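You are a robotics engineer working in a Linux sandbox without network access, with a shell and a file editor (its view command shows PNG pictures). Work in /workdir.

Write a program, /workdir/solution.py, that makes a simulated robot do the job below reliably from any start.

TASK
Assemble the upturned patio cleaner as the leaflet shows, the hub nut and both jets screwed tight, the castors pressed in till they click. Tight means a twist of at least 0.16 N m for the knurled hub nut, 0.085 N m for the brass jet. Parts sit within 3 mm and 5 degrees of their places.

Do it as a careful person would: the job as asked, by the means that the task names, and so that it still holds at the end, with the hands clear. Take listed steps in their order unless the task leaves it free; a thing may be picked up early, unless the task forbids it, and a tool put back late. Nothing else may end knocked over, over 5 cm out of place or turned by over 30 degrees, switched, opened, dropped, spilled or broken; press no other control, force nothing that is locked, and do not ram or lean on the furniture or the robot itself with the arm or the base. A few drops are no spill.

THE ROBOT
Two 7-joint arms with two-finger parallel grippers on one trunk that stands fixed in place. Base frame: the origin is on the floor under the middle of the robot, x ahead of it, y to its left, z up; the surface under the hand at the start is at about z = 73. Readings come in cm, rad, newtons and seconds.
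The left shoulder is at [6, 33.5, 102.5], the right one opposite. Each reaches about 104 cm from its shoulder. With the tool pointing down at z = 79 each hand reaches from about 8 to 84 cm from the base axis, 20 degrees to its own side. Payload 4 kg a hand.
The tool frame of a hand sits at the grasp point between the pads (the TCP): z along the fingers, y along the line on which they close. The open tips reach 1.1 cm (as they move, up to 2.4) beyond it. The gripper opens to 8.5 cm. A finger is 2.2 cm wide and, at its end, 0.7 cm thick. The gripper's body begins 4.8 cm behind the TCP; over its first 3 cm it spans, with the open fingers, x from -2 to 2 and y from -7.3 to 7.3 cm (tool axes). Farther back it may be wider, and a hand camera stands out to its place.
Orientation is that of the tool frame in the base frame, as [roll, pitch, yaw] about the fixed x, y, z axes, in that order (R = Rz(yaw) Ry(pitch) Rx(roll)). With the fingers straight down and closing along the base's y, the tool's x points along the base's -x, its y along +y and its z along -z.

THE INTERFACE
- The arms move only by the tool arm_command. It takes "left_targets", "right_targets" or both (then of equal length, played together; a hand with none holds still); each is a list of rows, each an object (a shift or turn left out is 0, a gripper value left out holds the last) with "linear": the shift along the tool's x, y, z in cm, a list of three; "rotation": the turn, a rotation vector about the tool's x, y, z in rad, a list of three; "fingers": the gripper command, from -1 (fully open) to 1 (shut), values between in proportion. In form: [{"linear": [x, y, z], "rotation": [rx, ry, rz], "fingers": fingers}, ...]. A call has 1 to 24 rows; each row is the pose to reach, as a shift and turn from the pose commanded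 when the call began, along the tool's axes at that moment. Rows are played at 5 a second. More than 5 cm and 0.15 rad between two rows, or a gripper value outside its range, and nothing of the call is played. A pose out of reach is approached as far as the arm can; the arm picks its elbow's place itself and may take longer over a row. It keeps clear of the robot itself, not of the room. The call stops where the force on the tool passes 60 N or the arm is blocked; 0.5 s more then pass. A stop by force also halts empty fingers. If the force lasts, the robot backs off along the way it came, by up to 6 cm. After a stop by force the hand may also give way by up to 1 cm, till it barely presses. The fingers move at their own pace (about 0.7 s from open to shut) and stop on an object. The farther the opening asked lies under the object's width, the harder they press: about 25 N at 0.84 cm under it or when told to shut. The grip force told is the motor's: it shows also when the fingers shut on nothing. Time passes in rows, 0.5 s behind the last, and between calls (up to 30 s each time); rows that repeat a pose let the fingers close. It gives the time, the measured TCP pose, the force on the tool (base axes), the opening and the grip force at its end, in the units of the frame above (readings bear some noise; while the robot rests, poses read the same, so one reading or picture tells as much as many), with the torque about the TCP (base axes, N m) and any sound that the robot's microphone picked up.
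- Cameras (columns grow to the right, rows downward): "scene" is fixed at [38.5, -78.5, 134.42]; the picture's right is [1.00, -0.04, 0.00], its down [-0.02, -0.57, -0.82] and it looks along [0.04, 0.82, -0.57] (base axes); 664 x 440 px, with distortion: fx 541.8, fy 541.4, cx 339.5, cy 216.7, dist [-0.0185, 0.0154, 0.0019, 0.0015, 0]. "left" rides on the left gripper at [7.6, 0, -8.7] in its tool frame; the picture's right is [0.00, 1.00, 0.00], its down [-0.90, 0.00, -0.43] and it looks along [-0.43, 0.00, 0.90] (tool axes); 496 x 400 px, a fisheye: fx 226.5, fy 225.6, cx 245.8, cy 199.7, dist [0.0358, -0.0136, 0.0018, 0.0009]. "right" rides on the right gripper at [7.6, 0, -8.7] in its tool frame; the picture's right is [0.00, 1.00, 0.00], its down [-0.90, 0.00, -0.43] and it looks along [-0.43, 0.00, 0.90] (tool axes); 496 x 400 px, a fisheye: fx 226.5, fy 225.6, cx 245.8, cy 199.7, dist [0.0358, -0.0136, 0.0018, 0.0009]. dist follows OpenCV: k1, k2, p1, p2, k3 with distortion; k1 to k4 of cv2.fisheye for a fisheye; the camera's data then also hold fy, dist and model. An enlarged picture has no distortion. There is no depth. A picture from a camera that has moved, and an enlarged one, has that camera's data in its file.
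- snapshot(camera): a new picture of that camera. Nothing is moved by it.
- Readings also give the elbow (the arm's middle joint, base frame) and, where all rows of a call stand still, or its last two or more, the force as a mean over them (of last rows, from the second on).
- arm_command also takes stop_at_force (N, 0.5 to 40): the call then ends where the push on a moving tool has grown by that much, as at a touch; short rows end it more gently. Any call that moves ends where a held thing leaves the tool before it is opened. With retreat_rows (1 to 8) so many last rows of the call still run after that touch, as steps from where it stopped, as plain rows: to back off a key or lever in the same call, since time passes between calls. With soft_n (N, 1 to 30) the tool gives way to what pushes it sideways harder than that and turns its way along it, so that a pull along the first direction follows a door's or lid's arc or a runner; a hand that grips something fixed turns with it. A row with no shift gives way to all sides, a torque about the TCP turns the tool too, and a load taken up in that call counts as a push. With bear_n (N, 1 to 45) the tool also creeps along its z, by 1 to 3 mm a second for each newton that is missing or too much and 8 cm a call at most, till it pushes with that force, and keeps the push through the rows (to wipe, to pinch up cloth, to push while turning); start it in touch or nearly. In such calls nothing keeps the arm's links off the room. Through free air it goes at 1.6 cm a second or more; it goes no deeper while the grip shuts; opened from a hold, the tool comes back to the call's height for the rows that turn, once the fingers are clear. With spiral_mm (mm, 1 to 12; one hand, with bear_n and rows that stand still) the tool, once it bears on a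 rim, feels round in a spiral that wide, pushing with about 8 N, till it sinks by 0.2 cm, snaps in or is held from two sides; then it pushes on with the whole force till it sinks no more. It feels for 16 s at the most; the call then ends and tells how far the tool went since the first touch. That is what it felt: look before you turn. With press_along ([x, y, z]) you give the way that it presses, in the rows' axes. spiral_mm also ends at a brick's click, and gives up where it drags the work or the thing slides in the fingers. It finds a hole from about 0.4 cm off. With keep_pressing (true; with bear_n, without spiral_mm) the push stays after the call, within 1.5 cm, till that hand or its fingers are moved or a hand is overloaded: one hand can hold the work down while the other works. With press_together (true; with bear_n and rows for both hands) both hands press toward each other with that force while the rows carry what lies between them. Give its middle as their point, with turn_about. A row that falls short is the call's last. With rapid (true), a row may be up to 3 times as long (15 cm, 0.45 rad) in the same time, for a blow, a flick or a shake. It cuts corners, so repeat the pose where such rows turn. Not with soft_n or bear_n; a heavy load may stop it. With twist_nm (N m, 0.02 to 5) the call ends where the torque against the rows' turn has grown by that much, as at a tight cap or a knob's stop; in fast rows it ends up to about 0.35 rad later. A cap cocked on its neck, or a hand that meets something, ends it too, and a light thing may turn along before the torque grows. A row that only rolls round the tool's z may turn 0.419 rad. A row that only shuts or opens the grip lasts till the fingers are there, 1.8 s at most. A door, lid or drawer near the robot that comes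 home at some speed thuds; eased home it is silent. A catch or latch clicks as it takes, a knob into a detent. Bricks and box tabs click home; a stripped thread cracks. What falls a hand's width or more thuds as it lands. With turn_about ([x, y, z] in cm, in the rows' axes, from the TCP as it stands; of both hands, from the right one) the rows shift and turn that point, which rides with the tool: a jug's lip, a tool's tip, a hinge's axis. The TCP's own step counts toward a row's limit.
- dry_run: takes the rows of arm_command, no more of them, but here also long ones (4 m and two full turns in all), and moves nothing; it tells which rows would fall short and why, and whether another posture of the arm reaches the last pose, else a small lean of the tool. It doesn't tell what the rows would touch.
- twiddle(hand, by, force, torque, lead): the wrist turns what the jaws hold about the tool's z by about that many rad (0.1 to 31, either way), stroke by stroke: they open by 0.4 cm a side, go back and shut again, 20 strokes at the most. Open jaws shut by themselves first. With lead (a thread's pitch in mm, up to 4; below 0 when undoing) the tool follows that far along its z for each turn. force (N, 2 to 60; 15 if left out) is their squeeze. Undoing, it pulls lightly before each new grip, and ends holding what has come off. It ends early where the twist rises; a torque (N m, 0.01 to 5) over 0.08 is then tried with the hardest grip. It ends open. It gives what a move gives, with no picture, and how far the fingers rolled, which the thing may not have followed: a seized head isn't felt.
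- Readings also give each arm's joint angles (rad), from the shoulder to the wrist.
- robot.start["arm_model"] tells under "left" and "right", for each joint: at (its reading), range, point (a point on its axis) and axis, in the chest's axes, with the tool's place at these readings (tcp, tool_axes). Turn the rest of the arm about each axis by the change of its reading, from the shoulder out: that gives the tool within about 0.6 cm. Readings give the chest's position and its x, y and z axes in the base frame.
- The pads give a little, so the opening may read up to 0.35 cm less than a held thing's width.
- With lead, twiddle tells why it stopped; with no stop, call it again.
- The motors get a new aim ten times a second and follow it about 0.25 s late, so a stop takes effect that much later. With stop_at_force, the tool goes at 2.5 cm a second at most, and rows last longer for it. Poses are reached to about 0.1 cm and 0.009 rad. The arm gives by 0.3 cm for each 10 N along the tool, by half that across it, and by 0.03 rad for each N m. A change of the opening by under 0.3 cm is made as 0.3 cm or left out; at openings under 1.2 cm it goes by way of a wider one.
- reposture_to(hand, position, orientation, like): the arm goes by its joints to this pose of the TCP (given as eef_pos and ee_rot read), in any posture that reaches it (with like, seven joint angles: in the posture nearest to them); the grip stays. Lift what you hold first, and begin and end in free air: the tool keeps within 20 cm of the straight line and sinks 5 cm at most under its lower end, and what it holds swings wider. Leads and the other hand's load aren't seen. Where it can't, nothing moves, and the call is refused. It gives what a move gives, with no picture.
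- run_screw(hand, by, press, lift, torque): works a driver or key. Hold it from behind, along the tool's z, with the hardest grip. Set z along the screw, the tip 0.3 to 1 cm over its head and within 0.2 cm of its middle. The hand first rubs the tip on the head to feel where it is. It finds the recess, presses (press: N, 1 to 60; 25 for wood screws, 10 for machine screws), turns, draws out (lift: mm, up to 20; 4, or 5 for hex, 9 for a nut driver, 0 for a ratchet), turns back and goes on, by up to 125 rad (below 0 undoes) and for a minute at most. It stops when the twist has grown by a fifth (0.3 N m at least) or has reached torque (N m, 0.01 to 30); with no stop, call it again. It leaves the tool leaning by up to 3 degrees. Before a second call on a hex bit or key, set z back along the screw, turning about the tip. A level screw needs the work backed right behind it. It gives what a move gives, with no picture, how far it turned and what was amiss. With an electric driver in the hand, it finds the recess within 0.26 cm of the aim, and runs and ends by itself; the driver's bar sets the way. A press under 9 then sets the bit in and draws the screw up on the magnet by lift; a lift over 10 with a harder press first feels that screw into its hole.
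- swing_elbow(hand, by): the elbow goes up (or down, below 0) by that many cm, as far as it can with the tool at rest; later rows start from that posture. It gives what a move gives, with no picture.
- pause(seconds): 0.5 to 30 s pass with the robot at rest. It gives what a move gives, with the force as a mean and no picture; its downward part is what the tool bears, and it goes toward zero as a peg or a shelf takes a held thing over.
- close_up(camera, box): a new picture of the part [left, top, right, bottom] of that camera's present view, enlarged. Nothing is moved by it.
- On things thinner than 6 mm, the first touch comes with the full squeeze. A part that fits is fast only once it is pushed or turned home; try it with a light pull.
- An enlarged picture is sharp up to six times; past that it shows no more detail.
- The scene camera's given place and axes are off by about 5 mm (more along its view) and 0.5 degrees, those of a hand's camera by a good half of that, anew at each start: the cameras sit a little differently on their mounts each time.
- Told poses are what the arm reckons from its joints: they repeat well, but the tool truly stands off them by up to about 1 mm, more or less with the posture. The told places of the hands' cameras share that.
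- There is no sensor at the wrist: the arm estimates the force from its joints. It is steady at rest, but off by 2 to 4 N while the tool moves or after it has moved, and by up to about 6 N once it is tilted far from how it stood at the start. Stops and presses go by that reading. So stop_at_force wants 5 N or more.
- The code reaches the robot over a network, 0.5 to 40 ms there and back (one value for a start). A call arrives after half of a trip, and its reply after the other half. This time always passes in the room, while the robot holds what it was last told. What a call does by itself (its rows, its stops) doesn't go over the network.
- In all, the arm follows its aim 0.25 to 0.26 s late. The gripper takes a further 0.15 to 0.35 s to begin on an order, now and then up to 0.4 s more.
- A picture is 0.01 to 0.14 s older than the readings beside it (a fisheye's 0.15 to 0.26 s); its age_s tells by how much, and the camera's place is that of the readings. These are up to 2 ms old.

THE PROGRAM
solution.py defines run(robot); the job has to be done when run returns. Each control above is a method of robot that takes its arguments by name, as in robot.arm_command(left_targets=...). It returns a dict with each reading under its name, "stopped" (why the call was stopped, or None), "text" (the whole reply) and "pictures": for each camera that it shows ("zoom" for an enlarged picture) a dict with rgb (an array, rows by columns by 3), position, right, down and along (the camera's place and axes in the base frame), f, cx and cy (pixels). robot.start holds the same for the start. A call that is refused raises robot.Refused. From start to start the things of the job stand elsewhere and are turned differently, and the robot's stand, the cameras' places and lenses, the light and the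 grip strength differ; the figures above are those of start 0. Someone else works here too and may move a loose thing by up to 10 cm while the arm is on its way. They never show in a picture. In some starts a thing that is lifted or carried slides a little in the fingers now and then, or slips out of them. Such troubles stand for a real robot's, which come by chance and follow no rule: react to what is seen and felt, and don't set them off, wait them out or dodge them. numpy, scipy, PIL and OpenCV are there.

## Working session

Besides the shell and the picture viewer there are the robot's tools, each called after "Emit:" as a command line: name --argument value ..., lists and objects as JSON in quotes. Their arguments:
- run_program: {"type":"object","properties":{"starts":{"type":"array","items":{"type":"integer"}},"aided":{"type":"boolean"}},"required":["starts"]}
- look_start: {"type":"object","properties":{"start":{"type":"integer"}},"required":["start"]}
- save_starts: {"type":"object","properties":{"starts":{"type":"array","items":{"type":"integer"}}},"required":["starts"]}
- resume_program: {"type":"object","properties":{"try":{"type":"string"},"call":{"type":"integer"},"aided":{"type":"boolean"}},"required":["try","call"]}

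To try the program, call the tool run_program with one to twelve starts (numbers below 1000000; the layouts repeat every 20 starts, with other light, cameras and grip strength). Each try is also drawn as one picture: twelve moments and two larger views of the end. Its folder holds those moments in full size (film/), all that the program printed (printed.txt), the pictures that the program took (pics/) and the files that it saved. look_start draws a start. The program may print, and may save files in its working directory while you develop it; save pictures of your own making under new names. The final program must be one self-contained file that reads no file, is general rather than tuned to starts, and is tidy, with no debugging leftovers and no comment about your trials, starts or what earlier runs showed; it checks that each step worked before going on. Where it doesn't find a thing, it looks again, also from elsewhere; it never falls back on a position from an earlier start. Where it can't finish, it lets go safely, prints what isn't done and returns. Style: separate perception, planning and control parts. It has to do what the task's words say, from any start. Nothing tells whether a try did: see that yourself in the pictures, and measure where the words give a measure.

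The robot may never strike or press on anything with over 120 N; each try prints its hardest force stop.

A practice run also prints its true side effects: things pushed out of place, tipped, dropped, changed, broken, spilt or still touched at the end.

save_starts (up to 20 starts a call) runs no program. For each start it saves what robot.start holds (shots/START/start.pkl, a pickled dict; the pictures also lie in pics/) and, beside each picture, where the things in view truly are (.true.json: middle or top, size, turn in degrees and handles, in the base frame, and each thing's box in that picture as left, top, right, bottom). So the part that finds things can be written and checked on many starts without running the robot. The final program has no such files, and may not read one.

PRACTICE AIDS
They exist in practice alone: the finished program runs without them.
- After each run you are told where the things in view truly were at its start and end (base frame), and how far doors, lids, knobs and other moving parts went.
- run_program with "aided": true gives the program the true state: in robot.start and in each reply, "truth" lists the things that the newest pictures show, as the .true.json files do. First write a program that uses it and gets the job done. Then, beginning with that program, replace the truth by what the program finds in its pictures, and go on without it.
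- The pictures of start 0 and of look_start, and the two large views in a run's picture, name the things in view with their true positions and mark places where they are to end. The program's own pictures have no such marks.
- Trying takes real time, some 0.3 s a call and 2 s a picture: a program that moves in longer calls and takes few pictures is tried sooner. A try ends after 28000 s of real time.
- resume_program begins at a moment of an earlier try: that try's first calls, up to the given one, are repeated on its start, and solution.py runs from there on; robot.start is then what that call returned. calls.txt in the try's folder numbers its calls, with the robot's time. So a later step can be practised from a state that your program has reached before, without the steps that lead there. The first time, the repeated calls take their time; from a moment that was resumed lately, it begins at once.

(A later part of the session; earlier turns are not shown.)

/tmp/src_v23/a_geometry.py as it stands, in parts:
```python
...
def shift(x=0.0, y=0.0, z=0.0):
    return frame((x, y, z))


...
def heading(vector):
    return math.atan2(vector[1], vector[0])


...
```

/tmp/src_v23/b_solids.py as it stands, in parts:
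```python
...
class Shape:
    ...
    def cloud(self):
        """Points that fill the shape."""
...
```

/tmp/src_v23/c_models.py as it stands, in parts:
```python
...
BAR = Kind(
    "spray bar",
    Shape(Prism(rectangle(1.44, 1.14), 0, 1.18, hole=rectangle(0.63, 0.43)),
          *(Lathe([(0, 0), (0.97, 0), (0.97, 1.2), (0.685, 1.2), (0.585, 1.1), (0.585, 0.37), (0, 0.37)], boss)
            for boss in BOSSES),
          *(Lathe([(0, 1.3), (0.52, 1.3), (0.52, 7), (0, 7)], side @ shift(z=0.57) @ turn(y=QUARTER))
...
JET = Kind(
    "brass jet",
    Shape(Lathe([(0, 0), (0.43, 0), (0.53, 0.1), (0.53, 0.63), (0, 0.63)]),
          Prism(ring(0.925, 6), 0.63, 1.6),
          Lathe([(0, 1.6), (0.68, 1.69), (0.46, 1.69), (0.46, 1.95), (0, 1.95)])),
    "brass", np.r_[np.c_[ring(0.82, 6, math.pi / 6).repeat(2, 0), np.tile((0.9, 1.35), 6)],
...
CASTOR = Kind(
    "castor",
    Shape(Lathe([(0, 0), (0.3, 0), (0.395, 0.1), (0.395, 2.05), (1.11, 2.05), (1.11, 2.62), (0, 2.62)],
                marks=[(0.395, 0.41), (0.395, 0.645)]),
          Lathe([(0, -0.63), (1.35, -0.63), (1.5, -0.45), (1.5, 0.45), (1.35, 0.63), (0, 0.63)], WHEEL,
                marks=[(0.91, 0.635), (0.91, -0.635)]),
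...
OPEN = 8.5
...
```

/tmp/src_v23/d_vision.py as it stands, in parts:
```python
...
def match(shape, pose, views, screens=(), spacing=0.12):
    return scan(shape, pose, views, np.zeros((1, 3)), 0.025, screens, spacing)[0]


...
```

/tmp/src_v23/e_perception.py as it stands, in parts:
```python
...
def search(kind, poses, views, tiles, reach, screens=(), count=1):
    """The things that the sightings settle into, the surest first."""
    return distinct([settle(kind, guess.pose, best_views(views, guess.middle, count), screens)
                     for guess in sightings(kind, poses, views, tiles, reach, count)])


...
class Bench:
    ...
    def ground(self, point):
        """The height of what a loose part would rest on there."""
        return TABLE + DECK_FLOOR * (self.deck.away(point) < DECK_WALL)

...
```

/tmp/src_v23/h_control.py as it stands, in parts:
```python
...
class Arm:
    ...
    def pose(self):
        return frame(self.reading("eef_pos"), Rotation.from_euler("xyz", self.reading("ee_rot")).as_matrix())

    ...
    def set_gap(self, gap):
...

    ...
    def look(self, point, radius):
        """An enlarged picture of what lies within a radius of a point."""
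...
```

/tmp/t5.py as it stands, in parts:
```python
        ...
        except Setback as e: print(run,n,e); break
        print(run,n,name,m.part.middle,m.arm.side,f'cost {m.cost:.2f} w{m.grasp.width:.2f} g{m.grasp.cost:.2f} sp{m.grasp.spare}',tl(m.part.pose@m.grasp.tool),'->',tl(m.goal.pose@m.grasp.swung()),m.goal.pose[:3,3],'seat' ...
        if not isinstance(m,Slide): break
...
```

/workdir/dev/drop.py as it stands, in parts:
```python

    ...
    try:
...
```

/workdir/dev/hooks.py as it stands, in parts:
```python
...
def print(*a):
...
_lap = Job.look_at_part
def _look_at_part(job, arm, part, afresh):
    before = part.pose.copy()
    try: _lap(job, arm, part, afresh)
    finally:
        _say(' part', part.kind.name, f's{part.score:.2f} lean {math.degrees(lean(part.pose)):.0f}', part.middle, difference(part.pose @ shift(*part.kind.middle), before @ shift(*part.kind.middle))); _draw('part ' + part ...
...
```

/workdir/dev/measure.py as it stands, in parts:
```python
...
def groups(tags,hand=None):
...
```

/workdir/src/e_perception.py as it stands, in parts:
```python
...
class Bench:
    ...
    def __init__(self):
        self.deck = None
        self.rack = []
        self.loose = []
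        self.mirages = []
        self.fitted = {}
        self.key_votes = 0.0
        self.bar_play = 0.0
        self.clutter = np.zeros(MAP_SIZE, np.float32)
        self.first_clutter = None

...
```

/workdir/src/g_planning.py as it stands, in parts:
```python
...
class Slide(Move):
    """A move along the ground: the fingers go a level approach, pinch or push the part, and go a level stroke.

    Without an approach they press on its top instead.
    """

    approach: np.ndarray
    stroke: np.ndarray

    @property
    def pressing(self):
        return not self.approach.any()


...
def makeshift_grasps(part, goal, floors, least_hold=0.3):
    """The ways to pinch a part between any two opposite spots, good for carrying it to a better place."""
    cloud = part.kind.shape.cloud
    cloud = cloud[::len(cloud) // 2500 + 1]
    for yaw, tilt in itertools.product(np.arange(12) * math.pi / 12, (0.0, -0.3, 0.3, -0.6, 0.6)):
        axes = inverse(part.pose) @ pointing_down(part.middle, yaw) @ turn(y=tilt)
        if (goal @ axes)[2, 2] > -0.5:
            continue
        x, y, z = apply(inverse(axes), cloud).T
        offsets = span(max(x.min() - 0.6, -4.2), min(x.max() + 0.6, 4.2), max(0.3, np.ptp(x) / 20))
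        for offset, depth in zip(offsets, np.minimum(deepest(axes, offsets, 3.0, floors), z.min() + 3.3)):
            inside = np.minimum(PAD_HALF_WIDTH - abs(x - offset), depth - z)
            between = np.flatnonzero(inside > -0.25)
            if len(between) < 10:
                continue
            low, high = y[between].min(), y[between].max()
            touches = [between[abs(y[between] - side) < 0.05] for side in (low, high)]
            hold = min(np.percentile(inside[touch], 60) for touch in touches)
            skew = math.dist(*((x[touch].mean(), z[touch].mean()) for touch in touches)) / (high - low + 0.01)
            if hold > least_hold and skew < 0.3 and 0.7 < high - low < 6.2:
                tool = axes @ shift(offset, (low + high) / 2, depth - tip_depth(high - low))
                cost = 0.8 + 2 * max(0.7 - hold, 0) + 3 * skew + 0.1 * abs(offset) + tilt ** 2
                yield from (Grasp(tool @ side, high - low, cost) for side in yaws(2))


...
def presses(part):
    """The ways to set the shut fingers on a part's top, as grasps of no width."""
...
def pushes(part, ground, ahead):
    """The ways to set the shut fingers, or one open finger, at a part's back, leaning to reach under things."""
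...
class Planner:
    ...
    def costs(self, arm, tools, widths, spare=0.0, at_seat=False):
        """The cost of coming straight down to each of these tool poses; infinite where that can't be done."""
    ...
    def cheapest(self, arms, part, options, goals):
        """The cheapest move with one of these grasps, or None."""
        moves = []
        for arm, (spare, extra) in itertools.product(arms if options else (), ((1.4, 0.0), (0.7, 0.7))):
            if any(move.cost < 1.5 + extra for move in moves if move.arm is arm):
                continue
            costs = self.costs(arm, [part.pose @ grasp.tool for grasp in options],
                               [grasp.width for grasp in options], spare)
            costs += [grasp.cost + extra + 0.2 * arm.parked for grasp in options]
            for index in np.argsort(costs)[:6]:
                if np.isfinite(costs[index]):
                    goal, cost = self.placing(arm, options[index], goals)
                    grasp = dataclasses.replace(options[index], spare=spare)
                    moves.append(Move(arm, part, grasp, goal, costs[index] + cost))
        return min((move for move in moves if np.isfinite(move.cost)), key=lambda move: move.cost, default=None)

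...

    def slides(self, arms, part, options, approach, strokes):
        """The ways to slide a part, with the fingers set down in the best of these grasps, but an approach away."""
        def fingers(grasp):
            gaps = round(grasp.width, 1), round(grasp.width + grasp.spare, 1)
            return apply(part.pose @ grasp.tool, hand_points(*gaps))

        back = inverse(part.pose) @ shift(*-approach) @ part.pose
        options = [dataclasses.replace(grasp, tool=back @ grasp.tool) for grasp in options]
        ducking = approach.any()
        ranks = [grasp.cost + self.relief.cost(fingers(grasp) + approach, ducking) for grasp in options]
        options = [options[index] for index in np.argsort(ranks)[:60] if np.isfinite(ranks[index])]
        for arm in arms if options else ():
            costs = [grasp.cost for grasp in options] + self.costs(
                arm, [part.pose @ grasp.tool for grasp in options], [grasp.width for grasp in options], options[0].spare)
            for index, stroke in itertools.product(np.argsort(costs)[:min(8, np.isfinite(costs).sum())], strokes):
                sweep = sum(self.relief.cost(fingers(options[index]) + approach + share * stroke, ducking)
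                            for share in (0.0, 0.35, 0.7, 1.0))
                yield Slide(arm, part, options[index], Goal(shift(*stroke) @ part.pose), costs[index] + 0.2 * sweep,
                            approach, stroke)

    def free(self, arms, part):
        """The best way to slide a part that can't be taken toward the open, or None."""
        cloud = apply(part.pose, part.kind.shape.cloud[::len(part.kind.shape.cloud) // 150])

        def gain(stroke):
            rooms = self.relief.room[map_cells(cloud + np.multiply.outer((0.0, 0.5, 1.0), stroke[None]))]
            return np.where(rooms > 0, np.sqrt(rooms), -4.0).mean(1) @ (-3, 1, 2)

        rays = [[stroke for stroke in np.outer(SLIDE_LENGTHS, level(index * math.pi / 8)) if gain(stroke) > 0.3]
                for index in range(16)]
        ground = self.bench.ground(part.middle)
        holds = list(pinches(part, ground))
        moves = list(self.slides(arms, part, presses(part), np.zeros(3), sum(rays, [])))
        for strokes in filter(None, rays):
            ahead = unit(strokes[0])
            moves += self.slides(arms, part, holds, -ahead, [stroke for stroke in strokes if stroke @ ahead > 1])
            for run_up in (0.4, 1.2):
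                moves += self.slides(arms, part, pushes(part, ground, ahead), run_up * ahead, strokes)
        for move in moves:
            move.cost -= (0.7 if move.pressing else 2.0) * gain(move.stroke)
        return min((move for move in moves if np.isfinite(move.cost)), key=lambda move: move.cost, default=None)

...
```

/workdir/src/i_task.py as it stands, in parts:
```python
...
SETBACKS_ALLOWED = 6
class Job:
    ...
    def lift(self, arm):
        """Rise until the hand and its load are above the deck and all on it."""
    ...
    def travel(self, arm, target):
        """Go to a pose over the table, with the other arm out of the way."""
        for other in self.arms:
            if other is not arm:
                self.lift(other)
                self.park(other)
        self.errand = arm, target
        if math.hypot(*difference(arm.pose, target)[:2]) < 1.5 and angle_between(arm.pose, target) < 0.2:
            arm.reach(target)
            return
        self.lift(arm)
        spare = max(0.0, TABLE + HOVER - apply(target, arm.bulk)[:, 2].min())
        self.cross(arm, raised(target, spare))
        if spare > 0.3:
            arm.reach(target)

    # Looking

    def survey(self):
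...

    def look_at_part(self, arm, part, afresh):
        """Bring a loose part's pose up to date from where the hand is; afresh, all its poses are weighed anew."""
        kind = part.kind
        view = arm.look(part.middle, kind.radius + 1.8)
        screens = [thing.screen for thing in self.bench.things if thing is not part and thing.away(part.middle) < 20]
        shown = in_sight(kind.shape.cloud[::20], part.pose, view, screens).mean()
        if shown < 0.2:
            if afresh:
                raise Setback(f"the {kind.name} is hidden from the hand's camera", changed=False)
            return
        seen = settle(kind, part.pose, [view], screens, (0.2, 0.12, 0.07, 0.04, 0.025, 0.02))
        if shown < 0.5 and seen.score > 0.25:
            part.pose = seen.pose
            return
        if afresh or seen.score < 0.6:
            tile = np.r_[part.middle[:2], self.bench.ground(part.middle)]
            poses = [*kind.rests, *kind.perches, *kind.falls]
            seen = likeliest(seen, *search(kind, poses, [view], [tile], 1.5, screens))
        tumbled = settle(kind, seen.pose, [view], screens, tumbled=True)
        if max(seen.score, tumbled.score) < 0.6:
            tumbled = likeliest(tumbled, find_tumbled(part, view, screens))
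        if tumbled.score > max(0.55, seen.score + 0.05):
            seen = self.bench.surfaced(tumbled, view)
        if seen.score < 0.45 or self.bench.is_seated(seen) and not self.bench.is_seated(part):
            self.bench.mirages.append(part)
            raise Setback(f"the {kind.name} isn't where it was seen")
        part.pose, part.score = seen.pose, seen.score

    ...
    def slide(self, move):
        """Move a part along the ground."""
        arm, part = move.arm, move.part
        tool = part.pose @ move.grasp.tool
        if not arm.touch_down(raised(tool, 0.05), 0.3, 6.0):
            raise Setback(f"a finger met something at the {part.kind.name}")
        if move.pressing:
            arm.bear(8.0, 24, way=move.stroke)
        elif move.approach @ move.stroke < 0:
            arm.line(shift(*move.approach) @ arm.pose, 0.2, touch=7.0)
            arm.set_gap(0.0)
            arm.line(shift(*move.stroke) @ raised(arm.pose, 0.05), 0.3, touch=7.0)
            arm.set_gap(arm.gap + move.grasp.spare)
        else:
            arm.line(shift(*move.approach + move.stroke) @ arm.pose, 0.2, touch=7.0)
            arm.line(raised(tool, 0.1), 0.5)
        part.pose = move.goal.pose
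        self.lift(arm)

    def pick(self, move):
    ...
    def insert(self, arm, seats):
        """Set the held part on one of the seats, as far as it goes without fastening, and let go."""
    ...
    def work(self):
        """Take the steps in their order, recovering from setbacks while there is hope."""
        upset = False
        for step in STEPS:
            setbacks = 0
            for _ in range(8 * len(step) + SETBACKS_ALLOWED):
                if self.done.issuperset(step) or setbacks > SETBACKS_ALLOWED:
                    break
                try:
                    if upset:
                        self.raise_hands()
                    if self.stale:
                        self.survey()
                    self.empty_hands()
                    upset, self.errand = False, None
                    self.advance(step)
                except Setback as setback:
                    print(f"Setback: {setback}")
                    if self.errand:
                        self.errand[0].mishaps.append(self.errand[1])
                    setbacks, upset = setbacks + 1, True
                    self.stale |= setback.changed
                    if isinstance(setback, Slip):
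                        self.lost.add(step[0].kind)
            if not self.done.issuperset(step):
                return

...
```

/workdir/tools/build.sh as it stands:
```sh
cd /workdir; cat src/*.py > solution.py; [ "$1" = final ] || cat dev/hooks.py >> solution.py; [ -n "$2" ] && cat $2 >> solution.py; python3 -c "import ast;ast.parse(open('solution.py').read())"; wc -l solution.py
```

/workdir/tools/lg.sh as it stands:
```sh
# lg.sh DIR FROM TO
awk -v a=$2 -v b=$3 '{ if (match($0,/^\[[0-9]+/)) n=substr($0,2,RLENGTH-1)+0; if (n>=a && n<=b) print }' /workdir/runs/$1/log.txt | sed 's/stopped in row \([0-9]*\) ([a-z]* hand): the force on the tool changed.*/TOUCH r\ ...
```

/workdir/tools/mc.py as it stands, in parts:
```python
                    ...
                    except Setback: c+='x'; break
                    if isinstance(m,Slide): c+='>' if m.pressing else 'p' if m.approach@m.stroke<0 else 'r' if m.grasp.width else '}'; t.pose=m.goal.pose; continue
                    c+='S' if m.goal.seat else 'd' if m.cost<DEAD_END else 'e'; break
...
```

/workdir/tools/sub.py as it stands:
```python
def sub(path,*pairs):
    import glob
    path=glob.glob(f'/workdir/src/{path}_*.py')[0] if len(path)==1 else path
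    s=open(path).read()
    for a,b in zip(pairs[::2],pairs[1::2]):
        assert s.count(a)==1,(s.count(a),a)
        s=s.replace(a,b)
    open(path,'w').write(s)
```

```bash
cd /workdir && python3 - <<'E'
import sys; sys.path.insert(0,'tools')
from sub import sub
sub('g','''    """A move along the ground: the fingers go a level approach, pinch or push the part, and go a level stroke.

    Without an approach they press on its top instead.
    """

    approach: np.ndarray
    stroke: np.ndarray

    @property
    def pressing(self):
        return not self.approach.any()
''','''    """A move along the ground: the fingers go a level approach, press, pinch or push the part, and go a stroke."""

    manner: str
    approach: np.ndarray
    stroke: np.ndarray
''',
'''    cloud = cloud[::len(cloud) // 2500 + 1]
    for yaw, tilt in itertools.product(np.arange(12) * math.pi / 12, (0.0, -0.3, 0.3, -0.6, 0.6)):
''','''    cloud = cloud[::len(cloud) // 2500 + 1]
    lengthwise = heading(part.pose[:3, 0 if part.kind is BAR or abs(part.pose[2, 2]) > 0.7 else 2])
    for yaw, tilt in itertools.product(lengthwise + np.arange(12) * math.pi / 12, (0.0, -0.3, 0.3, -0.6, 0.6)):
''',
'''    def slides(self, arms, part, options, approach, strokes):
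''','''    def slides(self, arms, part, manner, options, approach, strokes):
''',
'''        ducking = approach.any()
''','''        ducking = manner != "press"
''',
'''            costs = [grasp.cost for grasp in options] + self.costs(
                arm, [part.pose @ grasp.tool for grasp in options], [grasp.width for grasp in options], options[0].spare)
''','''            costs = self.costs(arm, [part.pose @ grasp.tool for grasp in options],
                               [grasp.width for grasp in options], options[0].spare)
            costs += [grasp.cost + 3.0 * self.bench.vain_slides.count((part.kind, manner)) for grasp in options]
''',
'''costs[index] + 0.2 * sweep,
                            approach, stroke)''','''costs[index] + 0.2 * sweep,
                            manner, approach, stroke)''',
'''self.slides(arms, part, presses(part), np.zeros(3), sum(rays, [])))''','''self.slides(arms, part, "press", presses(part), np.zeros(3), sum(rays, [])))''',
'''            moves += self.slides(arms, part, holds, -ahead, [stroke for stroke in strokes if stroke @ ahead > 1])
''','''            long_strokes = [stroke for stroke in strokes if stroke @ ahead > 1]
            moves += self.slides(arms, part, "pinch", holds, -ahead, long_strokes)
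''',
'''self.slides(arms, part, pushes(part, ground, ahead), run_up * ahead, strokes)''','''self.slides(arms, part, "push", pushes(part, ground, ahead), run_up * ahead, strokes)''',
'''        for move in moves:
            move.cost -= (0.7 if move.pressing else 2.0) * gain(move.stroke)
''','''        flat_topped = abs(part.pose[2, 2]) > 0.95 and part.kind not in (JET, CASTOR)
        for move in moves:
            move.cost -= (2.0 if move.manner != "press" or flat_topped else 0.7) * gain(move.stroke)
''')
sub('e','''        self.mirages = []
''','''        self.mirages = []
        self.vain_slides = []
''')
sub('i','''    def look_at_part(self, arm, part, afresh):''','''    def look_at_part(self, arm, part, afresh, reach=1.5):''',
'''arm.look(part.middle, kind.radius + 1.8)''','''arm.look(part.middle, kind.radius + reach + 0.3)''',
'''[view], [tile], 1.5, screens))''','''[view], [tile], reach, screens))''',
'''        """Move a part along the ground."""
        arm, part = move.arm, move.part
        tool = part.pose @ move.grasp.tool
''','''        """Move a part along the ground, and look how far it went."""
        arm, part = move.arm, move.part
        tool, start, length = part.pose @ move.grasp.tool, part.middle, np.linalg.norm(move.stroke)
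        self.bench.vain_slides.append((part.kind, move.manner))
''',
'''        if move.pressing:''','''        if move.manner == "press":''',
'''        elif move.approach @ move.stroke < 0:''','''        elif move.manner == "pinch":''',
'''        part.pose = move.goal.pose
        self.lift(arm)
''','''        self.lift(arm)
        arm.set_gap(OPEN)
        part.pose, self.stale = shift(*move.stroke / 2) @ part.pose, True
        self.look_at_part(arm, part, afresh=True, reach=1.5 + length / 2)
        self.stale = False
        if np.linalg.norm(part.middle - start) > 0.3 * length:
            self.bench.vain_slides.pop()
''',
'''            setbacks = 0
            for _ in range(8 * len(step) + SETBACKS_ALLOWED):
                if self.done.issuperset(step) or setbacks > SETBACKS_ALLOWED:
''','''            setbacks, allowed = [], SETBACKS_ALLOWED + 2 * len(step)
            for _ in range(8 * len(step) + 2 * allowed):
                if self.done.issuperset(step) or len(setbacks) > allowed:
''',
'''                    setbacks, upset = setbacks + 1, True
                    self.stale |= setback.changed
''','''                    self.stale |= setback.changed or str(setback) in setbacks[-1:]
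                    setbacks, upset = [*setbacks, str(setback)], True
''')
sub('dev/hooks.py','''def _look_at_part(job, arm, part, afresh):''','''def _look_at_part(job, arm, part, afresh, **k):''','''try: _lap(job, arm, part, afresh)''','''try: _lap(job, arm, part, afresh, **k)''',"f'SLIDE {m.approach}","f'SLIDE {m.manner} {m.approach}")
sub('tools/mc.py',"'>' if m.pressing else 'p' if m.approach@m.stroke<0","'>' if m.manner=='press' else 'p' if m.manner=='pinch'")
E
sed -i "s/SLIDE {m.approach}/SLIDE {m.manner} {m.approach}/" /tmp/t5.py; python3 /tmp/t5.py
```

```text
035_start86 262 blue collar [50.69  5.66 73.66] left cost 1.66 w2.80 g1.48 sp1.4 tilt 14u yaw -135 -> tilt 14u yaw -180 [53.03  8.53 75.4 ] seat 0s
035_start83 262 blue collar [47.02  6.09 73.78] left cost -3.14 w0.00 g0.42 sp0.0 tilt 0u yaw -180 -> tilt 0u yaw -180 [49.97  4.86 73.4 ] SLIDE press [0. 0. 0.] [ 2.96 -1.22  0.  ] 13s
035_start83 262 blue collar [49.97  4.86 73.78] left cost 1.25 w2.80 g1.04 sp1.4 tilt 0u yaw 180 -> tilt 1d yaw -178 [56.05  4.7  75.53] seat 0s
035_start83 581 blue collar [47.49  8.13 73.82] right cost -3.70 w0.00 g0.42 sp0.0 tilt 0d yaw 158 -> tilt 0d yaw 158 [49.75  5.87 73.43] SLIDE press [0. 0. 0.] [ 2.26 -2.26  0.  ] 12s
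035_start83 581 blue collar [49.75  5.87 73.82] left cost 1.28 w2.80 g1.04 sp1.4 tilt 0u yaw 165 -> tilt 1d yaw -179 [56.04  4.71 75.57] seat 0s
035_start85 970 brass jet [42.86  2.33 74.13] right cost -0.60 w0.00 g0.11 sp0.0 tilt 0d yaw -157 -> tilt 0d yaw -157 [40.67  5.41 74.13] SLIDE press [0. 0. 0.] [-1.22  2.96  0.  ] 5s
035_start85 970 brass jet [41.64  5.29 74.13] right cost 4.72 w2.06 g1.00 sp1.4 tilt 0d yaw -142 -> tilt 0u yaw 105 [31.49 16.84 73.8 ] STOP 1s
035_start85 1057 brass jet [42.55  3.72 74.05] right cost -0.43 w0.00 g0.11 sp0.0 tilt 0d yaw -158 -> tilt 0d yaw -158 [40.37  6.84 74.05] SLIDE press [0. 0. 0.] [-1.22  2.96  0.  ] 5s
035_start85 1057 brass jet [41.33  6.68 74.05] right cost 4.13 w2.02 g1.02 sp1.4 tilt 0d yaw -160 -> tilt 0u yaw 90 [31.49 17.84 73.8 ] STOP 1s
035_start85 1203 brass jet [42.1   4.55 74.15] right cost -0.30 w0.00 g0.11 sp0.0 tilt 0d yaw -157 -> tilt 0d yaw -157 [39.92  7.69 74.15] SLIDE press [0. 0. 0.] [-1.22  2.96  0.  ] 5s
035_start85 1203 brass jet [40.88  7.5  74.15] right cost 4.58 w2.02 g0.84 sp1.4 tilt 0d yaw -161 -> tilt 0u yaw -60 [31.   18.02 73.8 ] STOP 1s
035_start89 388 spray bar [44.58  3.7  73.95] left cost 15.11 w1.04 g1.82 sp1.4 tilt 0d yaw -164 -> tilt 0d yaw -164 [53.   27.   74.25] STOP 5s
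```

```bash
cd /workdir && sh tools/lg.sh 035_start82 1520 1600 200 | grep -v "seat s" | head -30; echo =====; sh tools/lg.sh 035_start87 1225 1480 200 | grep -v "seat s\|^ deck\|^ castor rack" | head -60
```

```text
[1538] survey True votes 0.5 
 deck 50.2,-1.6,75.7 93 lean 0 s0.65 
 castor rack 47.1,-18.1,74.1 0 lean 1 s0.92 
 castor 59.0,19.3,73.9 -86 lean 93 s0.69
[1543] stance castor [ 0.06 -0. -0.3 ] lean 0.033 yaw 159 s0.17
[1551] stance castor [-0.11 -0.05 0.13] lean 0.009 yaw 81 s0.13
[1551] CHOOSE castor [59.04 19.27 73.94] right cost 1.98 w3.00 grasp 0.73 spare 1.4 pick tilt 55u camyaw 11 place tilt 38d camyaw -73 [ 60.54 -11.07 73.88] seat
[1557] part castor s0.87 lean 92 [59.15 19.28 73.99] [ 0.11 0.01 0.06 -0.01 0.01 0.01]
[1561] part castor s0.85 lean 92 [59.12 19.27 74. ] [-0.03 -0.01 0. 0. -0. -0. ]
[1565] TRUE castor [62.8 20.8 74.1] 86.0 tilt 96
[1565] {} [56.5, 19.35, 84.11] F [0.2, -1.0, -0.7] gap 0.0 stopped in row 5 (right hand): the held thing left the tool; the commanded pose is now the measured one
[1565] *** Setback: the castor left the fingers
=====
[1226] stance castor [-0.02 -0.17 -0.22] lean 0.017 yaw 27 s0.18
[1226] CHOOSE castor [ 28.49 -23.48 73.95] right cost 2.57 w3.00 grasp 1.06 spare 1.4 pick tilt 45d camyaw 92 place tilt 47u camyaw 108 [54.44 -8.29 73.91] seat
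[1235] part castor s0.79 lean 93 [ 28.57 -23.7 73.98] [ 0.08 -0.23 0.03 -0.01 -0.01 0. ]
[1239] part castor s0.73 lean 92 [ 28.51 -23.71 74.01] [-0.06 -0.01 0.02 0. 0. -0. ]
[1243] TRUE castor [ 18.2 -13.1 73. ] -49.0 tilt 21
[1243] {} [27.9, -21.39, 85.28] F [-3.3, 1.6, -5.2] gap 0.0 heard: thud | stopped in row 6 (right hand): the held thing left the tool; the commanded pose is now the measured one
[1243] *** Setback: the castor left the fingers
[1244] TRUE castor [ 65.3 -22. 1. ] 175.0 tilt 92
[1244] reposture_to {} [26.06, -26.56, 91.82] F [-3.3, 0.8, -4.4] gap 0.0 heard: thud
[1305] survey True votes 0.57 
 castor 48.3,-14.8,73.9 82 lean 91 s0.73 
 castor 25.6,-0.4,74.0 145 lean 93 s0.67 
 castor 45.5,-15.4,73.9 -74 lean 90 s0.37
[1310] stance castor [-0.08 -0.14 -0.26] lean 0.015 yaw 110 s0.16
[1314] stance castor [-0.04 -0.08 -0.2 ] lean 0.021 yaw 148 s0.16
[1318] stance castor [-0.04 -0.13 -0.31] lean 0.002 yaw 25 s0.17
[1318] CHOOSE castor [25.62 -0.43 73.96] left cost 3.58 w3.00 grasp 0.54 spare 1.4 pick tilt 6u camyaw -125 place tilt 5u camyaw 30 [24.79 -9.97 74.07] STOPOVER
[1323] part castor s0.75 lean 92 [25.68 -0.49 73.97] [ 0.06 -0.06 0.01 -0.02 -0. 0.01]
[1327] part castor s0.72 lean 93 [25.7 -0.46 73.94] [ 0.02 0.03 -0.02 0. -0.01 -0. ]
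[1336] TRUE castor [27. -7.9 74. ] 120.0 tilt 92
[1337] CHOOSE castor [27. -8. 73.93] right cost 2.66 w3.00 grasp 1.11 spare 1.4 pick tilt 35u camyaw -153 place tilt 57d camyaw -72 [54.42 -8.29 73.91] seat
[1346] part castor s0.88 lean 92 [27.14 -8.01 73.96] [ 0.14 -0.01 0.02 -0.02 0. -0. ]
[1350] part castor s0.83 lean 92 [27.15 -8.02 73.98] [ 0.01 -0.01 0.02 0.01 0. 0. ]
[1360] held s0.80 [ 0.15 0.07 0.02 -0.06 0.01 0.08] gap [2.97]
[1365] held s0.78 [ 0.01 -0.02 0. -0. -0. -0. ] gap [2.97]
[1369] release [0.04 0.04 0.18] F [0.7, 0.0, 1.6]
[1370] TRUE castor [53.9 -8.4 77. ] -162.0 tilt 0
[1374] stance castor [ 0.15 -0.45 0.19] lean 0.062 yaw 14 s0.72
[1374] *** Setback: the castor doesn't sit right
[1375] CHOOSE castor [53.9 -8.13 77.03] right cost 0.53 w3.00 grasp 0.00 spare 1.4 pick tilt 0u camyaw -70 place tilt 4u camyaw -24 [54.21 -7.33 73.94] seat
[1381] part castor s0.71 lean 0 [53.94 -8.33 76.98] [ 0.05 -0.2 -0.05 -0.06 -0.02 -0.02]
[1385] part castor s0.66 lean 0 [53.95 -8.36 76.99] [ 0.01 -0.02 0. -0. -0. -0. ]
[1392] held s0.79 [-0.02 -0.12 0.1 0. 0.02 0. ] gap [2.97]
[1397] held s0.85 [ 0.11 0.03 -0.08 -0. -0. 0. ] gap [2.97]
[1401] release [0.04 0.02 0.08] F [-2.0, 0.4, 1.3]
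[1406] stance castor [ 0.03 -0. 0.14] lean 0.004 yaw 30 s0.73
[1411] stance castor [-0.05 -0.06 -0.25] lean 0.014 yaw 30 s0.72
[1422] stance castor [-0.08 0.02 -0.23] lean 0.013 yaw 0 s0.70
[1427] stance castor [-0.07 0.05 -0.27] lean 0.015 yaw -1 s0.72
[1430] {'sf': 6.0} [53.85, -8.25, 82.31] F [-2.4, 0.5, -1.1] gap 0.0 TOUCH r7
[1431] {'bear_n': 30.0} [53.9, -8.17, 82.19] F [-10.8, -5.0, 30.1] gap 0.0 heard: snap
[1437] stance castor [-0.08 0.04 -0.35] lean 0.012 yaw -1 s0.72
[1437] *** Fitted: castor
[1437] CHOOSE castor [ 45.52 -15.36 73.93] right cost -7.98 w0.00 grasp 0.53 spare 0.0 pick tilt 0u camyaw 0 place tilt 0u camyaw 0 [ 39.94 -15.51 73.9 ] SLIDE [0. 0. 0.] [-2.96 1.22 0. ]
[1441] part castor s0.37 lean 87 [ 45.64 -15.45 73.89] [ 0.12 -0.1 -0.04 0.02 -0.05 0.05]
[1445] TRUE patio cleaner deck [43.8 1.2 75.9] -177.0 tilt 0
[1445] TRUE ball bearing [43.8 1.2 74.8] 29.0 tilt 0
[1445] TRUE seal collar [43.9 1.2 75.9] -97.0 tilt 0
[1445] TRUE spray bar [43.8 1.2 76.9] -177.0 tilt 0
[1445] TRUE castor [53.6 -8.2 76.9] -177.0 tilt 0
[1445] {'bear_n': 8.0} [43.33, -13.58, 75.63] F [3.5, -5.7, 7.8] gap 0.0 
[1446] CHOOSE castor [ 48.3 -14.77 73.93] right cost -1.29 w0.00 grasp 0.11 spare 0.0 pick tilt 0u camyaw 0 place tilt 0u camyaw 0 [ 53.52 -12.34 74.05] SLIDE [0. 0. 0.] [2.26 2.26 0. ]
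[1451] part castor s0.76 lean 95 [ 48.48 -14.99 73.97] [ 0.18 -0.23 0.05 -0.11 -0.04 -0.09]
[1455] TRUE castor [ 49.9 -13.5 74.4] -101.0 tilt 86
[1455] {'bear_n': 8.0} [50.7, -12.61, 77.6] F [-4.9, -2.1, 9.0] gap 0.0 
[1456] TRUE castor [ 49.7 -14. 74. ] -105.0 tilt 92
[1456] CHOOSE castor [ 42.68 -14.23 73.89] right cost 4.70 w3.74 grasp 1.85 spare 1.4 pick tilt 0u camyaw -90 place tilt 10u camyaw -19 [ 50.6 -30.9 74.07] STOPOVER
[1461] part castor s0.37 lean 87 [ 42.68 -14.23 73.89] [0. 0. 0. 0. 0. 0.]
[1461] *** Setback: the castor isn't where it was seen
```

```bash
cd /workdir && cat > /tmp/slips.py <<'E'
import glob,re,numpy as np
for f in sorted(glob.glob('/workdir/runs/*/log.txt')):
    L=open(f).read().split('\n')
    for i,l in enumerate(L):
        m=re.match(r'\[(\d+) .*Setback: the (.*) left the fingers',l)
        if not m: continue
        n=int(m[1]); key=m[2].split()[-1]
        call=[x for x in L[max(0,i-4):i] if x.startswith(f'[{n} ') and 'gap' in x]
        pos=re.search(r'\[([-\d., ]+)\] F',call[-1])[1] if call else '?'
        ch=[x for x in L[:i] if 'CHOOSE' in x][-1]
        c=re.search(r'CHOOSE [a-z ]+\[([^\]]*)\].* w([\d.]+) .*pick (tilt \S+ camyaw \S+)',ch)
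        tr=[re.search(r'\[(\d+) .*\[([^\]]*)\]',x).groups() for x in L[max(0,i-4):i+6] if 'TRUE' in x and key in x and int(re.match(r'\[(\d+)',x)[1])>=n-1]
        cn=int(re.match(r'\[(\d+)',ch)[1])
        print(f.split('/')[-2][:12],n,f'+{n-cn}',key,'from',' '.join(f'{float(v):.0f}' for v in c[1].split()[:2]),'w',c[2],c[3].replace('tilt ','').replace('camyaw ','y'),'tcp',' '.join(f'{float(v):.0f}' for v in pos.split(',')) if call else '?',call[-1].split('] ')[1].split()[0][:4] if call else '','->',[' '.join(f'{float(v):.0f}' for v in t[1].split()) for t in tr])
E
python3 /tmp/slips.py
```

```text
Traceback (most recent call last):
  File "/tmp/slips.py", line 14, in <module>
    print(f.split('/')[-2][:12],n,f'+{n-cn}',key,'from',' '.join(f'{float(v):.0f}' for v in c[1].split()[:2]),'w',c[2],c[3].replace('tilt ','').replace('camyaw ','y'),'tcp',' '.join(f'{float(v):.0f}' for v in pos.split(',')) if call else '?',call[-1].split('] ')[1].split()[0][:4] if call else '','->',[' '.join(f'{float(v):.0f}' for v in t[1].split()) for t in tr])
                                                                                            ~^^^
TypeError: 'NoneType' object is not subscriptable
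```

```bash
cd /workdir && sed -i "s/        tr=\[/        if not c: continue\n        tr=[/" /tmp/slips.py && python3 /tmp/slips.py
```

```text
020_start20 79 +14 bearing from 60 9 w 3.20 0u y-13 tcp 48 7 86 repo -> ['48 6 74']
020_start20 215 +13 bar from 47 21 w 2.28 0d y178 tcp 47 21 85 arm_ -> ['47 17 74']
020_start21 80 +15 bearing from 52 25 w 3.20 0u y-58 tcp 52 25 85 arm_ -> ['52 27 74']
020_start21 400 +18 jet from 50 -19 w 1.85 55u y-41 tcp 53 -8 88 repo -> ['48 -12 74', '49 -13 74']
020_start25 784 +16 castor from 59 -27 w 3.00 55u y-107 tcp 59 -24 86 arm_ -> ['54 -20 75', '54 -18 74']
027_start45 576 +13 castor from 30 2 w 3.00 5u y106 tcp 31 0 83 arm_ -> ['30 4 74', '29 3 74']
027_start49 82 +17 bearing from 29 -15 w 3.20 0d y-137 tcp 45 -3 86 repo -> ['44 -4 74']
027_start49 603 +21 jet from 64 5 w 1.85 35d y90 tcp 54 -3 86 repo -> ['46 -6 74']
027_start49 986 +321 jet from 46 -6 w 2.02 0u y90 tcp 44 -46 103 repo -> ['30 -47 85', '26 -46 83', '20 -50 70']
027_start50 82 +17 bearing from 53 29 w 3.20 0u y-46 tcp 48 9 86 repo -> ['48 8 75']
027_start53 515 +17 castor from 32 -12 w 3.00 35u y66 tcp 32 -15 84 arm_ -> ['33 -12 74']
034_start68 335 +17 jet from 33 -19 w 1.85 35d y-23 tcp 40 -8 85 repo -> ['17 -11 42', '12 -10 5']
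035_start82 1565 +14 castor from 59 19 w 3.00 55u y11 tcp 56 19 84 arm_ -> ['63 21 74']
035_start87 1243 +17 castor from 28 -23 w 3.00 45d y92 tcp 28 -21 85 arm_ -> ['18 -13 73', '65 -22 1']
```

```bash
cd /workdir && cat > /tmp/drops.py <<'E'
import glob,re,numpy as np,collections
D=collections.defaultdict(list)
for f in sorted(glob.glob('/workdir/runs/*/log.txt')):
    L=open(f).read().split('\n')
    for i,l in enumerate(L):
        m=re.match(r'\[(\d+) .*DROP ([a-z ]*) (lift|way|seat) \[([^\]]*)\]',l)
        if not m: continue
        key=m[2].split()[-1]; p=np.array(m[4].split(),float)
        tr=[np.array(re.search(r'\[(\d+) .*\[([^\]]*)\]',x)[2].split(),float) for x in L[i:i+12] if 'TRUE' in x and key in x and int(re.match(r'\[(\d+)',x)[1])<=int(m[1])+4]
        if tr: D[key].append(f'{np.hypot(*(tr[-1]-p)[:2]):.0f}'+('F' if tr[-1][2]<70 else ''))
        else: D[key].append('?')
for k,v in D.items(): print(k,' '.join(v))
E
python3 /tmp/drops.py
```

```text
bearing 2 6 0 0 4 0 3 1 1 5
bar 0 0 1 1 5
jet 10 2 11 3 4 3 7
collar 0 0 7 0 0 0 0
nut 5 6 4
castor 7 20F 5 9 17 6
```

```bash
cd /workdir && sh tools/lg.sh 035_start82 1565 1800 160 | grep -v "seat s" | head -20; tail -5 runs/035_start82/printed.txt | cut -c1-400; ls runs/035_start82/film
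```

```text
[1565] TRUE castor [62.8 20.8 74.1] 86.0 tilt 96
[1565] {} [56.5, 19.35, 84.11] F [0.2, -1.0, -0.7] gap 0.0 stopped in row 5 (right hand): the held thing left the tool; the commanded pose is now the measured o
[1565] *** Setback: the castor left the fingers
[1628] survey True votes 0.5 
 deck 50.2,-1.7,75.7 92 lean 0 s0.65 
 castor rack 47.1,-18.1,74.1 0 lean 1 s0.92 
 castor 62.9,20.9,74.0 -94 lean 93 s0.73
[1633] stance castor [-0.14 -0.07 -0.12] lean 0.016 yaw 38 s0.16
[1641] stance castor [ 0.05 -0.03 0.84] lean 0.012 yaw -149 s0.13
[1641] CHOOSE castor [62.89 20.88 73.97] right cost 2.14 w3.00 grasp 0.84 spare 1.4 pick tilt 55u camyaw 6 place tilt 38d camyaw -72 [ 60.53 -11.06 73.9 ] seat
[1647] part castor s0.86 lean 92 [62.89 20.91 74.01] [-0. 0.02 0.04 0.02 0.02 0. ]
[1651] part castor s0.84 lean 92 [62.9 20.93 74.01] [ 0.01 0.02 -0. -0. -0. -0. ]
[1662] held s0.77 [-0.15 0.05 0.07 -0. -0.08 -0. ] gap [3.0]
[1667] held s0.78 [ 0.04 0.01 -0.01 0. -0. 0. ] gap [3.0]
[1671] release [-0.02 -0.01 0.16] F [-0.5, 0.3, 3.5]
[1672] TRUE castor [ 61.1 -10.9 77. ] 18.0 tilt 0
[1676] stance castor [ 0.06 -0.03 0.06] lean 0.006 yaw 105 s0.80
[1681] stance castor [-0.01 0.04 -0.04] lean 0.008 yaw 105 s0.63
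[1686] TRUE castor [ 61.1 -11.4 77. ] -35.0 tilt 0
[1687] TRUE castor [ 60.6 -11.7 77. ] -87.0 tilt 0
[1354] Setback: the castor isn't where it was seen
[1432] Setback: the castor lies otherwise than planned for
[1565] Setback: the castor left the fingers
[1707] Setback: no castor is to be seen
[1710] Not done: castor
00_0s.png
01_85s.png
02_125s.png
03_233s.png
04_384s.png
05_622s.png
06_873s.png
07_1260s.png
08_1561s.png
09_1949s.png
10_2310s.png
11_2734s.png
```

```bash
cd /workdir && sh tools/lg.sh 035_start82 1000 1540 170 | grep -v "seat s\|stance\| held\|^ deck\|castor rack\|bear_n\|release" | tail -52
```

```text
[1251] CHOOSE castor [30.43 4.76 73.94] right cost 3.60 w3.00 grasp 0.49 spare 1.4 pick tilt 6u camyaw -143 place tilt 5d camyaw -180 [30.1 15.4 74.07] STOPOVER
[1260] part castor s0.76 lean 92 [30.36 4.75 73.97] [-0.07 -0.01 0.03 0. -0. 0. ]
[1264] part castor s0.68 lean 92 [30.37 4.76 73.98] [ 0.01 0.01 0.01 -0. -0.01 0. ]
[1272] TRUE castor [33.1 16.1 74. ] 91.0 tilt 92
[1273] CHOOSE castor [33. 16. 73.93] left cost 2.63 w3.00 grasp 1.00 spare 1.4 pick tilt 45d camyaw -5 place tilt 47u camyaw 34 [ 40.23 -10.34 73.89] seat
[1282] part castor s0.80 lean 92 [33.05 16.03 73.91] [ 0.04 0.03 -0.03 -0.02 0.01 0.01]
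[1286] part castor s0.78 lean 92 [32.98 16.03 73.93] [-0.07 0. 0.02 -0. -0. -0. ]
[1306] TRUE castor [39.9 -9.8 77. ] 124.0 tilt 0
[1323] TRUE castor [ 39.7 -10.5 77. ] -161.0 tilt 0
[1324] TRUE castor [ 40.2 -10.9 77. ] -86.0 tilt 0
[1337] {'sf': 6.0} [40.27, -10.93, 82.32] F [-1.9, -1.3, 0.5] gap 0.0 TOUCH r6
[1338] TRUE castor [58.5 10.3 76.9] -85.0 tilt 0
[1344] *** Fitted: castor
[1344] CHOOSE castor [50.97 4.23 74.26] left cost -4.36 w0.00 grasp 0.25 spare 0.0 pick tilt 0d camyaw 23 place tilt 0d camyaw 23 [57.13 4.28 74.44] SLIDE [0. 0. 0.] [3.2
[1350] part castor s0.72 lean 92 [50.9 4.18 74.27] [-0.07 -0.05 0.01 -0. 0. -0. ]
[1354] part castor s0.72 lean 92 [50.9 4.18 74.27] [0. 0. 0. 0. 0. 0.]
[1354] *** Setback: the castor isn't where it was seen
[1414] survey True votes 0.5 
 castor 49.5,5.7,74.3 14 lean 94 s0.52 
 castor 50.9,4.2,74.2 79 lean 92 s0.30
[1414] CHOOSE castor [50.91 4.2 74.22] right cost -11.60 w2.28 grasp 2.24 spare 0.7 pick tilt 0d camyaw -0 place tilt 0d camyaw -0 [56.13 1.98 74.4 ] SLIDE [-0.71 0.71 -0
[1419] part castor s0.30 lean 92 [50.91 4.18 74.24] [-0. -0.01 0.02 -0.01 0. 0. ]
[1424] TRUE castor [50.3 4.1 74.5] -90.0 tilt 95
[1425] TRUE patio cleaner deck [50.2 -1.6 75.9] -87.0 tilt 0
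[1425] TRUE ball bearing [50.2 -1.6 74.8] -106.0 tilt 0
[1425] TRUE seal collar [50.2 -1.6 75.9] -159.0 tilt 0
[1425] TRUE spray bar [50.2 -1.6 76.9] 94.0 tilt 0
[1425] TRUE knurled hub nut [50.2 -1.6 78.3] 35.0 tilt 0
[1425] TRUE castor [ 40.8 -12.6 76.9] -88.0 tilt 0
[1425] TRUE castor [59.7 8.1 76.9] -87.0 tilt 0
[1425] TRUE castor [52.5 2.1 74.5] -91.0 tilt 95
[1425] TRUE brass jet [49.7 6.2 77.9] -12.0 tilt 0
[1425] TRUE brass jet [50.7 -9.4 77.9] -178.0 tilt 0
[1427] CHOOSE castor [53.17 1.92 74.24] right cost 3.89 w2.28 grasp 1.77 spare 1.4 pick tilt 0u camyaw 0 place tilt 1d camyaw -19 [55.81 17.07 74.07] STOPOVER
[1432] part castor s0.77 lean 95 [52.46 2.08 74.32] [-0.71 0.15 0.09 -0.11 -0.04 0.16]
[1432] *** Setback: the castor lies otherwise than planned for
[1432] CHOOSE castor [52.46 2.08 74.32] right cost -6.52 w2.28 grasp 1.37 spare 0.7 pick tilt 0u camyaw 15 place tilt 0u camyaw 15 [58.32 1.39 74.59] SLIDE [-0.92 0.38 -0
[1436] part castor s0.76 lean 95 [52.5 2.06 74.34] [ 0.04 -0.01 0.02 -0. -0. 0. ]
[1442] TRUE castor [55.4 0.8 74.5] -94.0 tilt 94
[1444] CHOOSE castor [55.46 0.84 74.34] right cost 4.39 w2.29 grasp 1.75 spare 1.4 pick tilt 17u camyaw 15 place tilt 16u camyaw -15 [57.81 15.07 74.07] STOPOVER
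[1449] part castor s0.81 lean 93 [55.49 0.71 74.33] [ 0.04 -0.12 -0.01 0.11 0.04 -0.06]
[1453] part castor s0.73 lean 93 [55.48 0.71 74.34] [-0.02 0. 0.01 0.01 -0. 0. ]
[1461] TRUE castor [55. 16. 74.] -120.0 tilt 92
[1462] CHOOSE castor [55. 16. 73.93] right cost 1.89 w3.00 grasp 0.71 spare 1.4 pick tilt 55u camyaw -37 place tilt 37d camyaw -57 [ 60.57 -11.09 73.9 ] seat
[1467] part castor s0.84 lean 92 [54.98 15.91 74. ] [-0.01 -0.09 0.07 0.01 -0.01 -0.01]
[1471] part castor s0.83 lean 92 [55. 15.89 74.05] [ 0.02 -0.02 0.04 0.01 -0. -0. ]
[1475] DROP castor lift [54.99 15.9 83.52]
[1476] TRUE castor [59.1 19.4 74. ] 95.0 tilt 88
[1476] {} [52.58, 16.87, 85.04] F [0.9, -0.7, -0.5] gap 5.04 heard: thud
[1477] *** Setback: drop
[1538] survey True votes 0.5 
 castor 59.0,19.3,73.9 -86 lean 93 s0.69
```

```bash
cd /workdir && sh tools/build.sh dev dev/drop.py
```

```text
2660 solution.py
```

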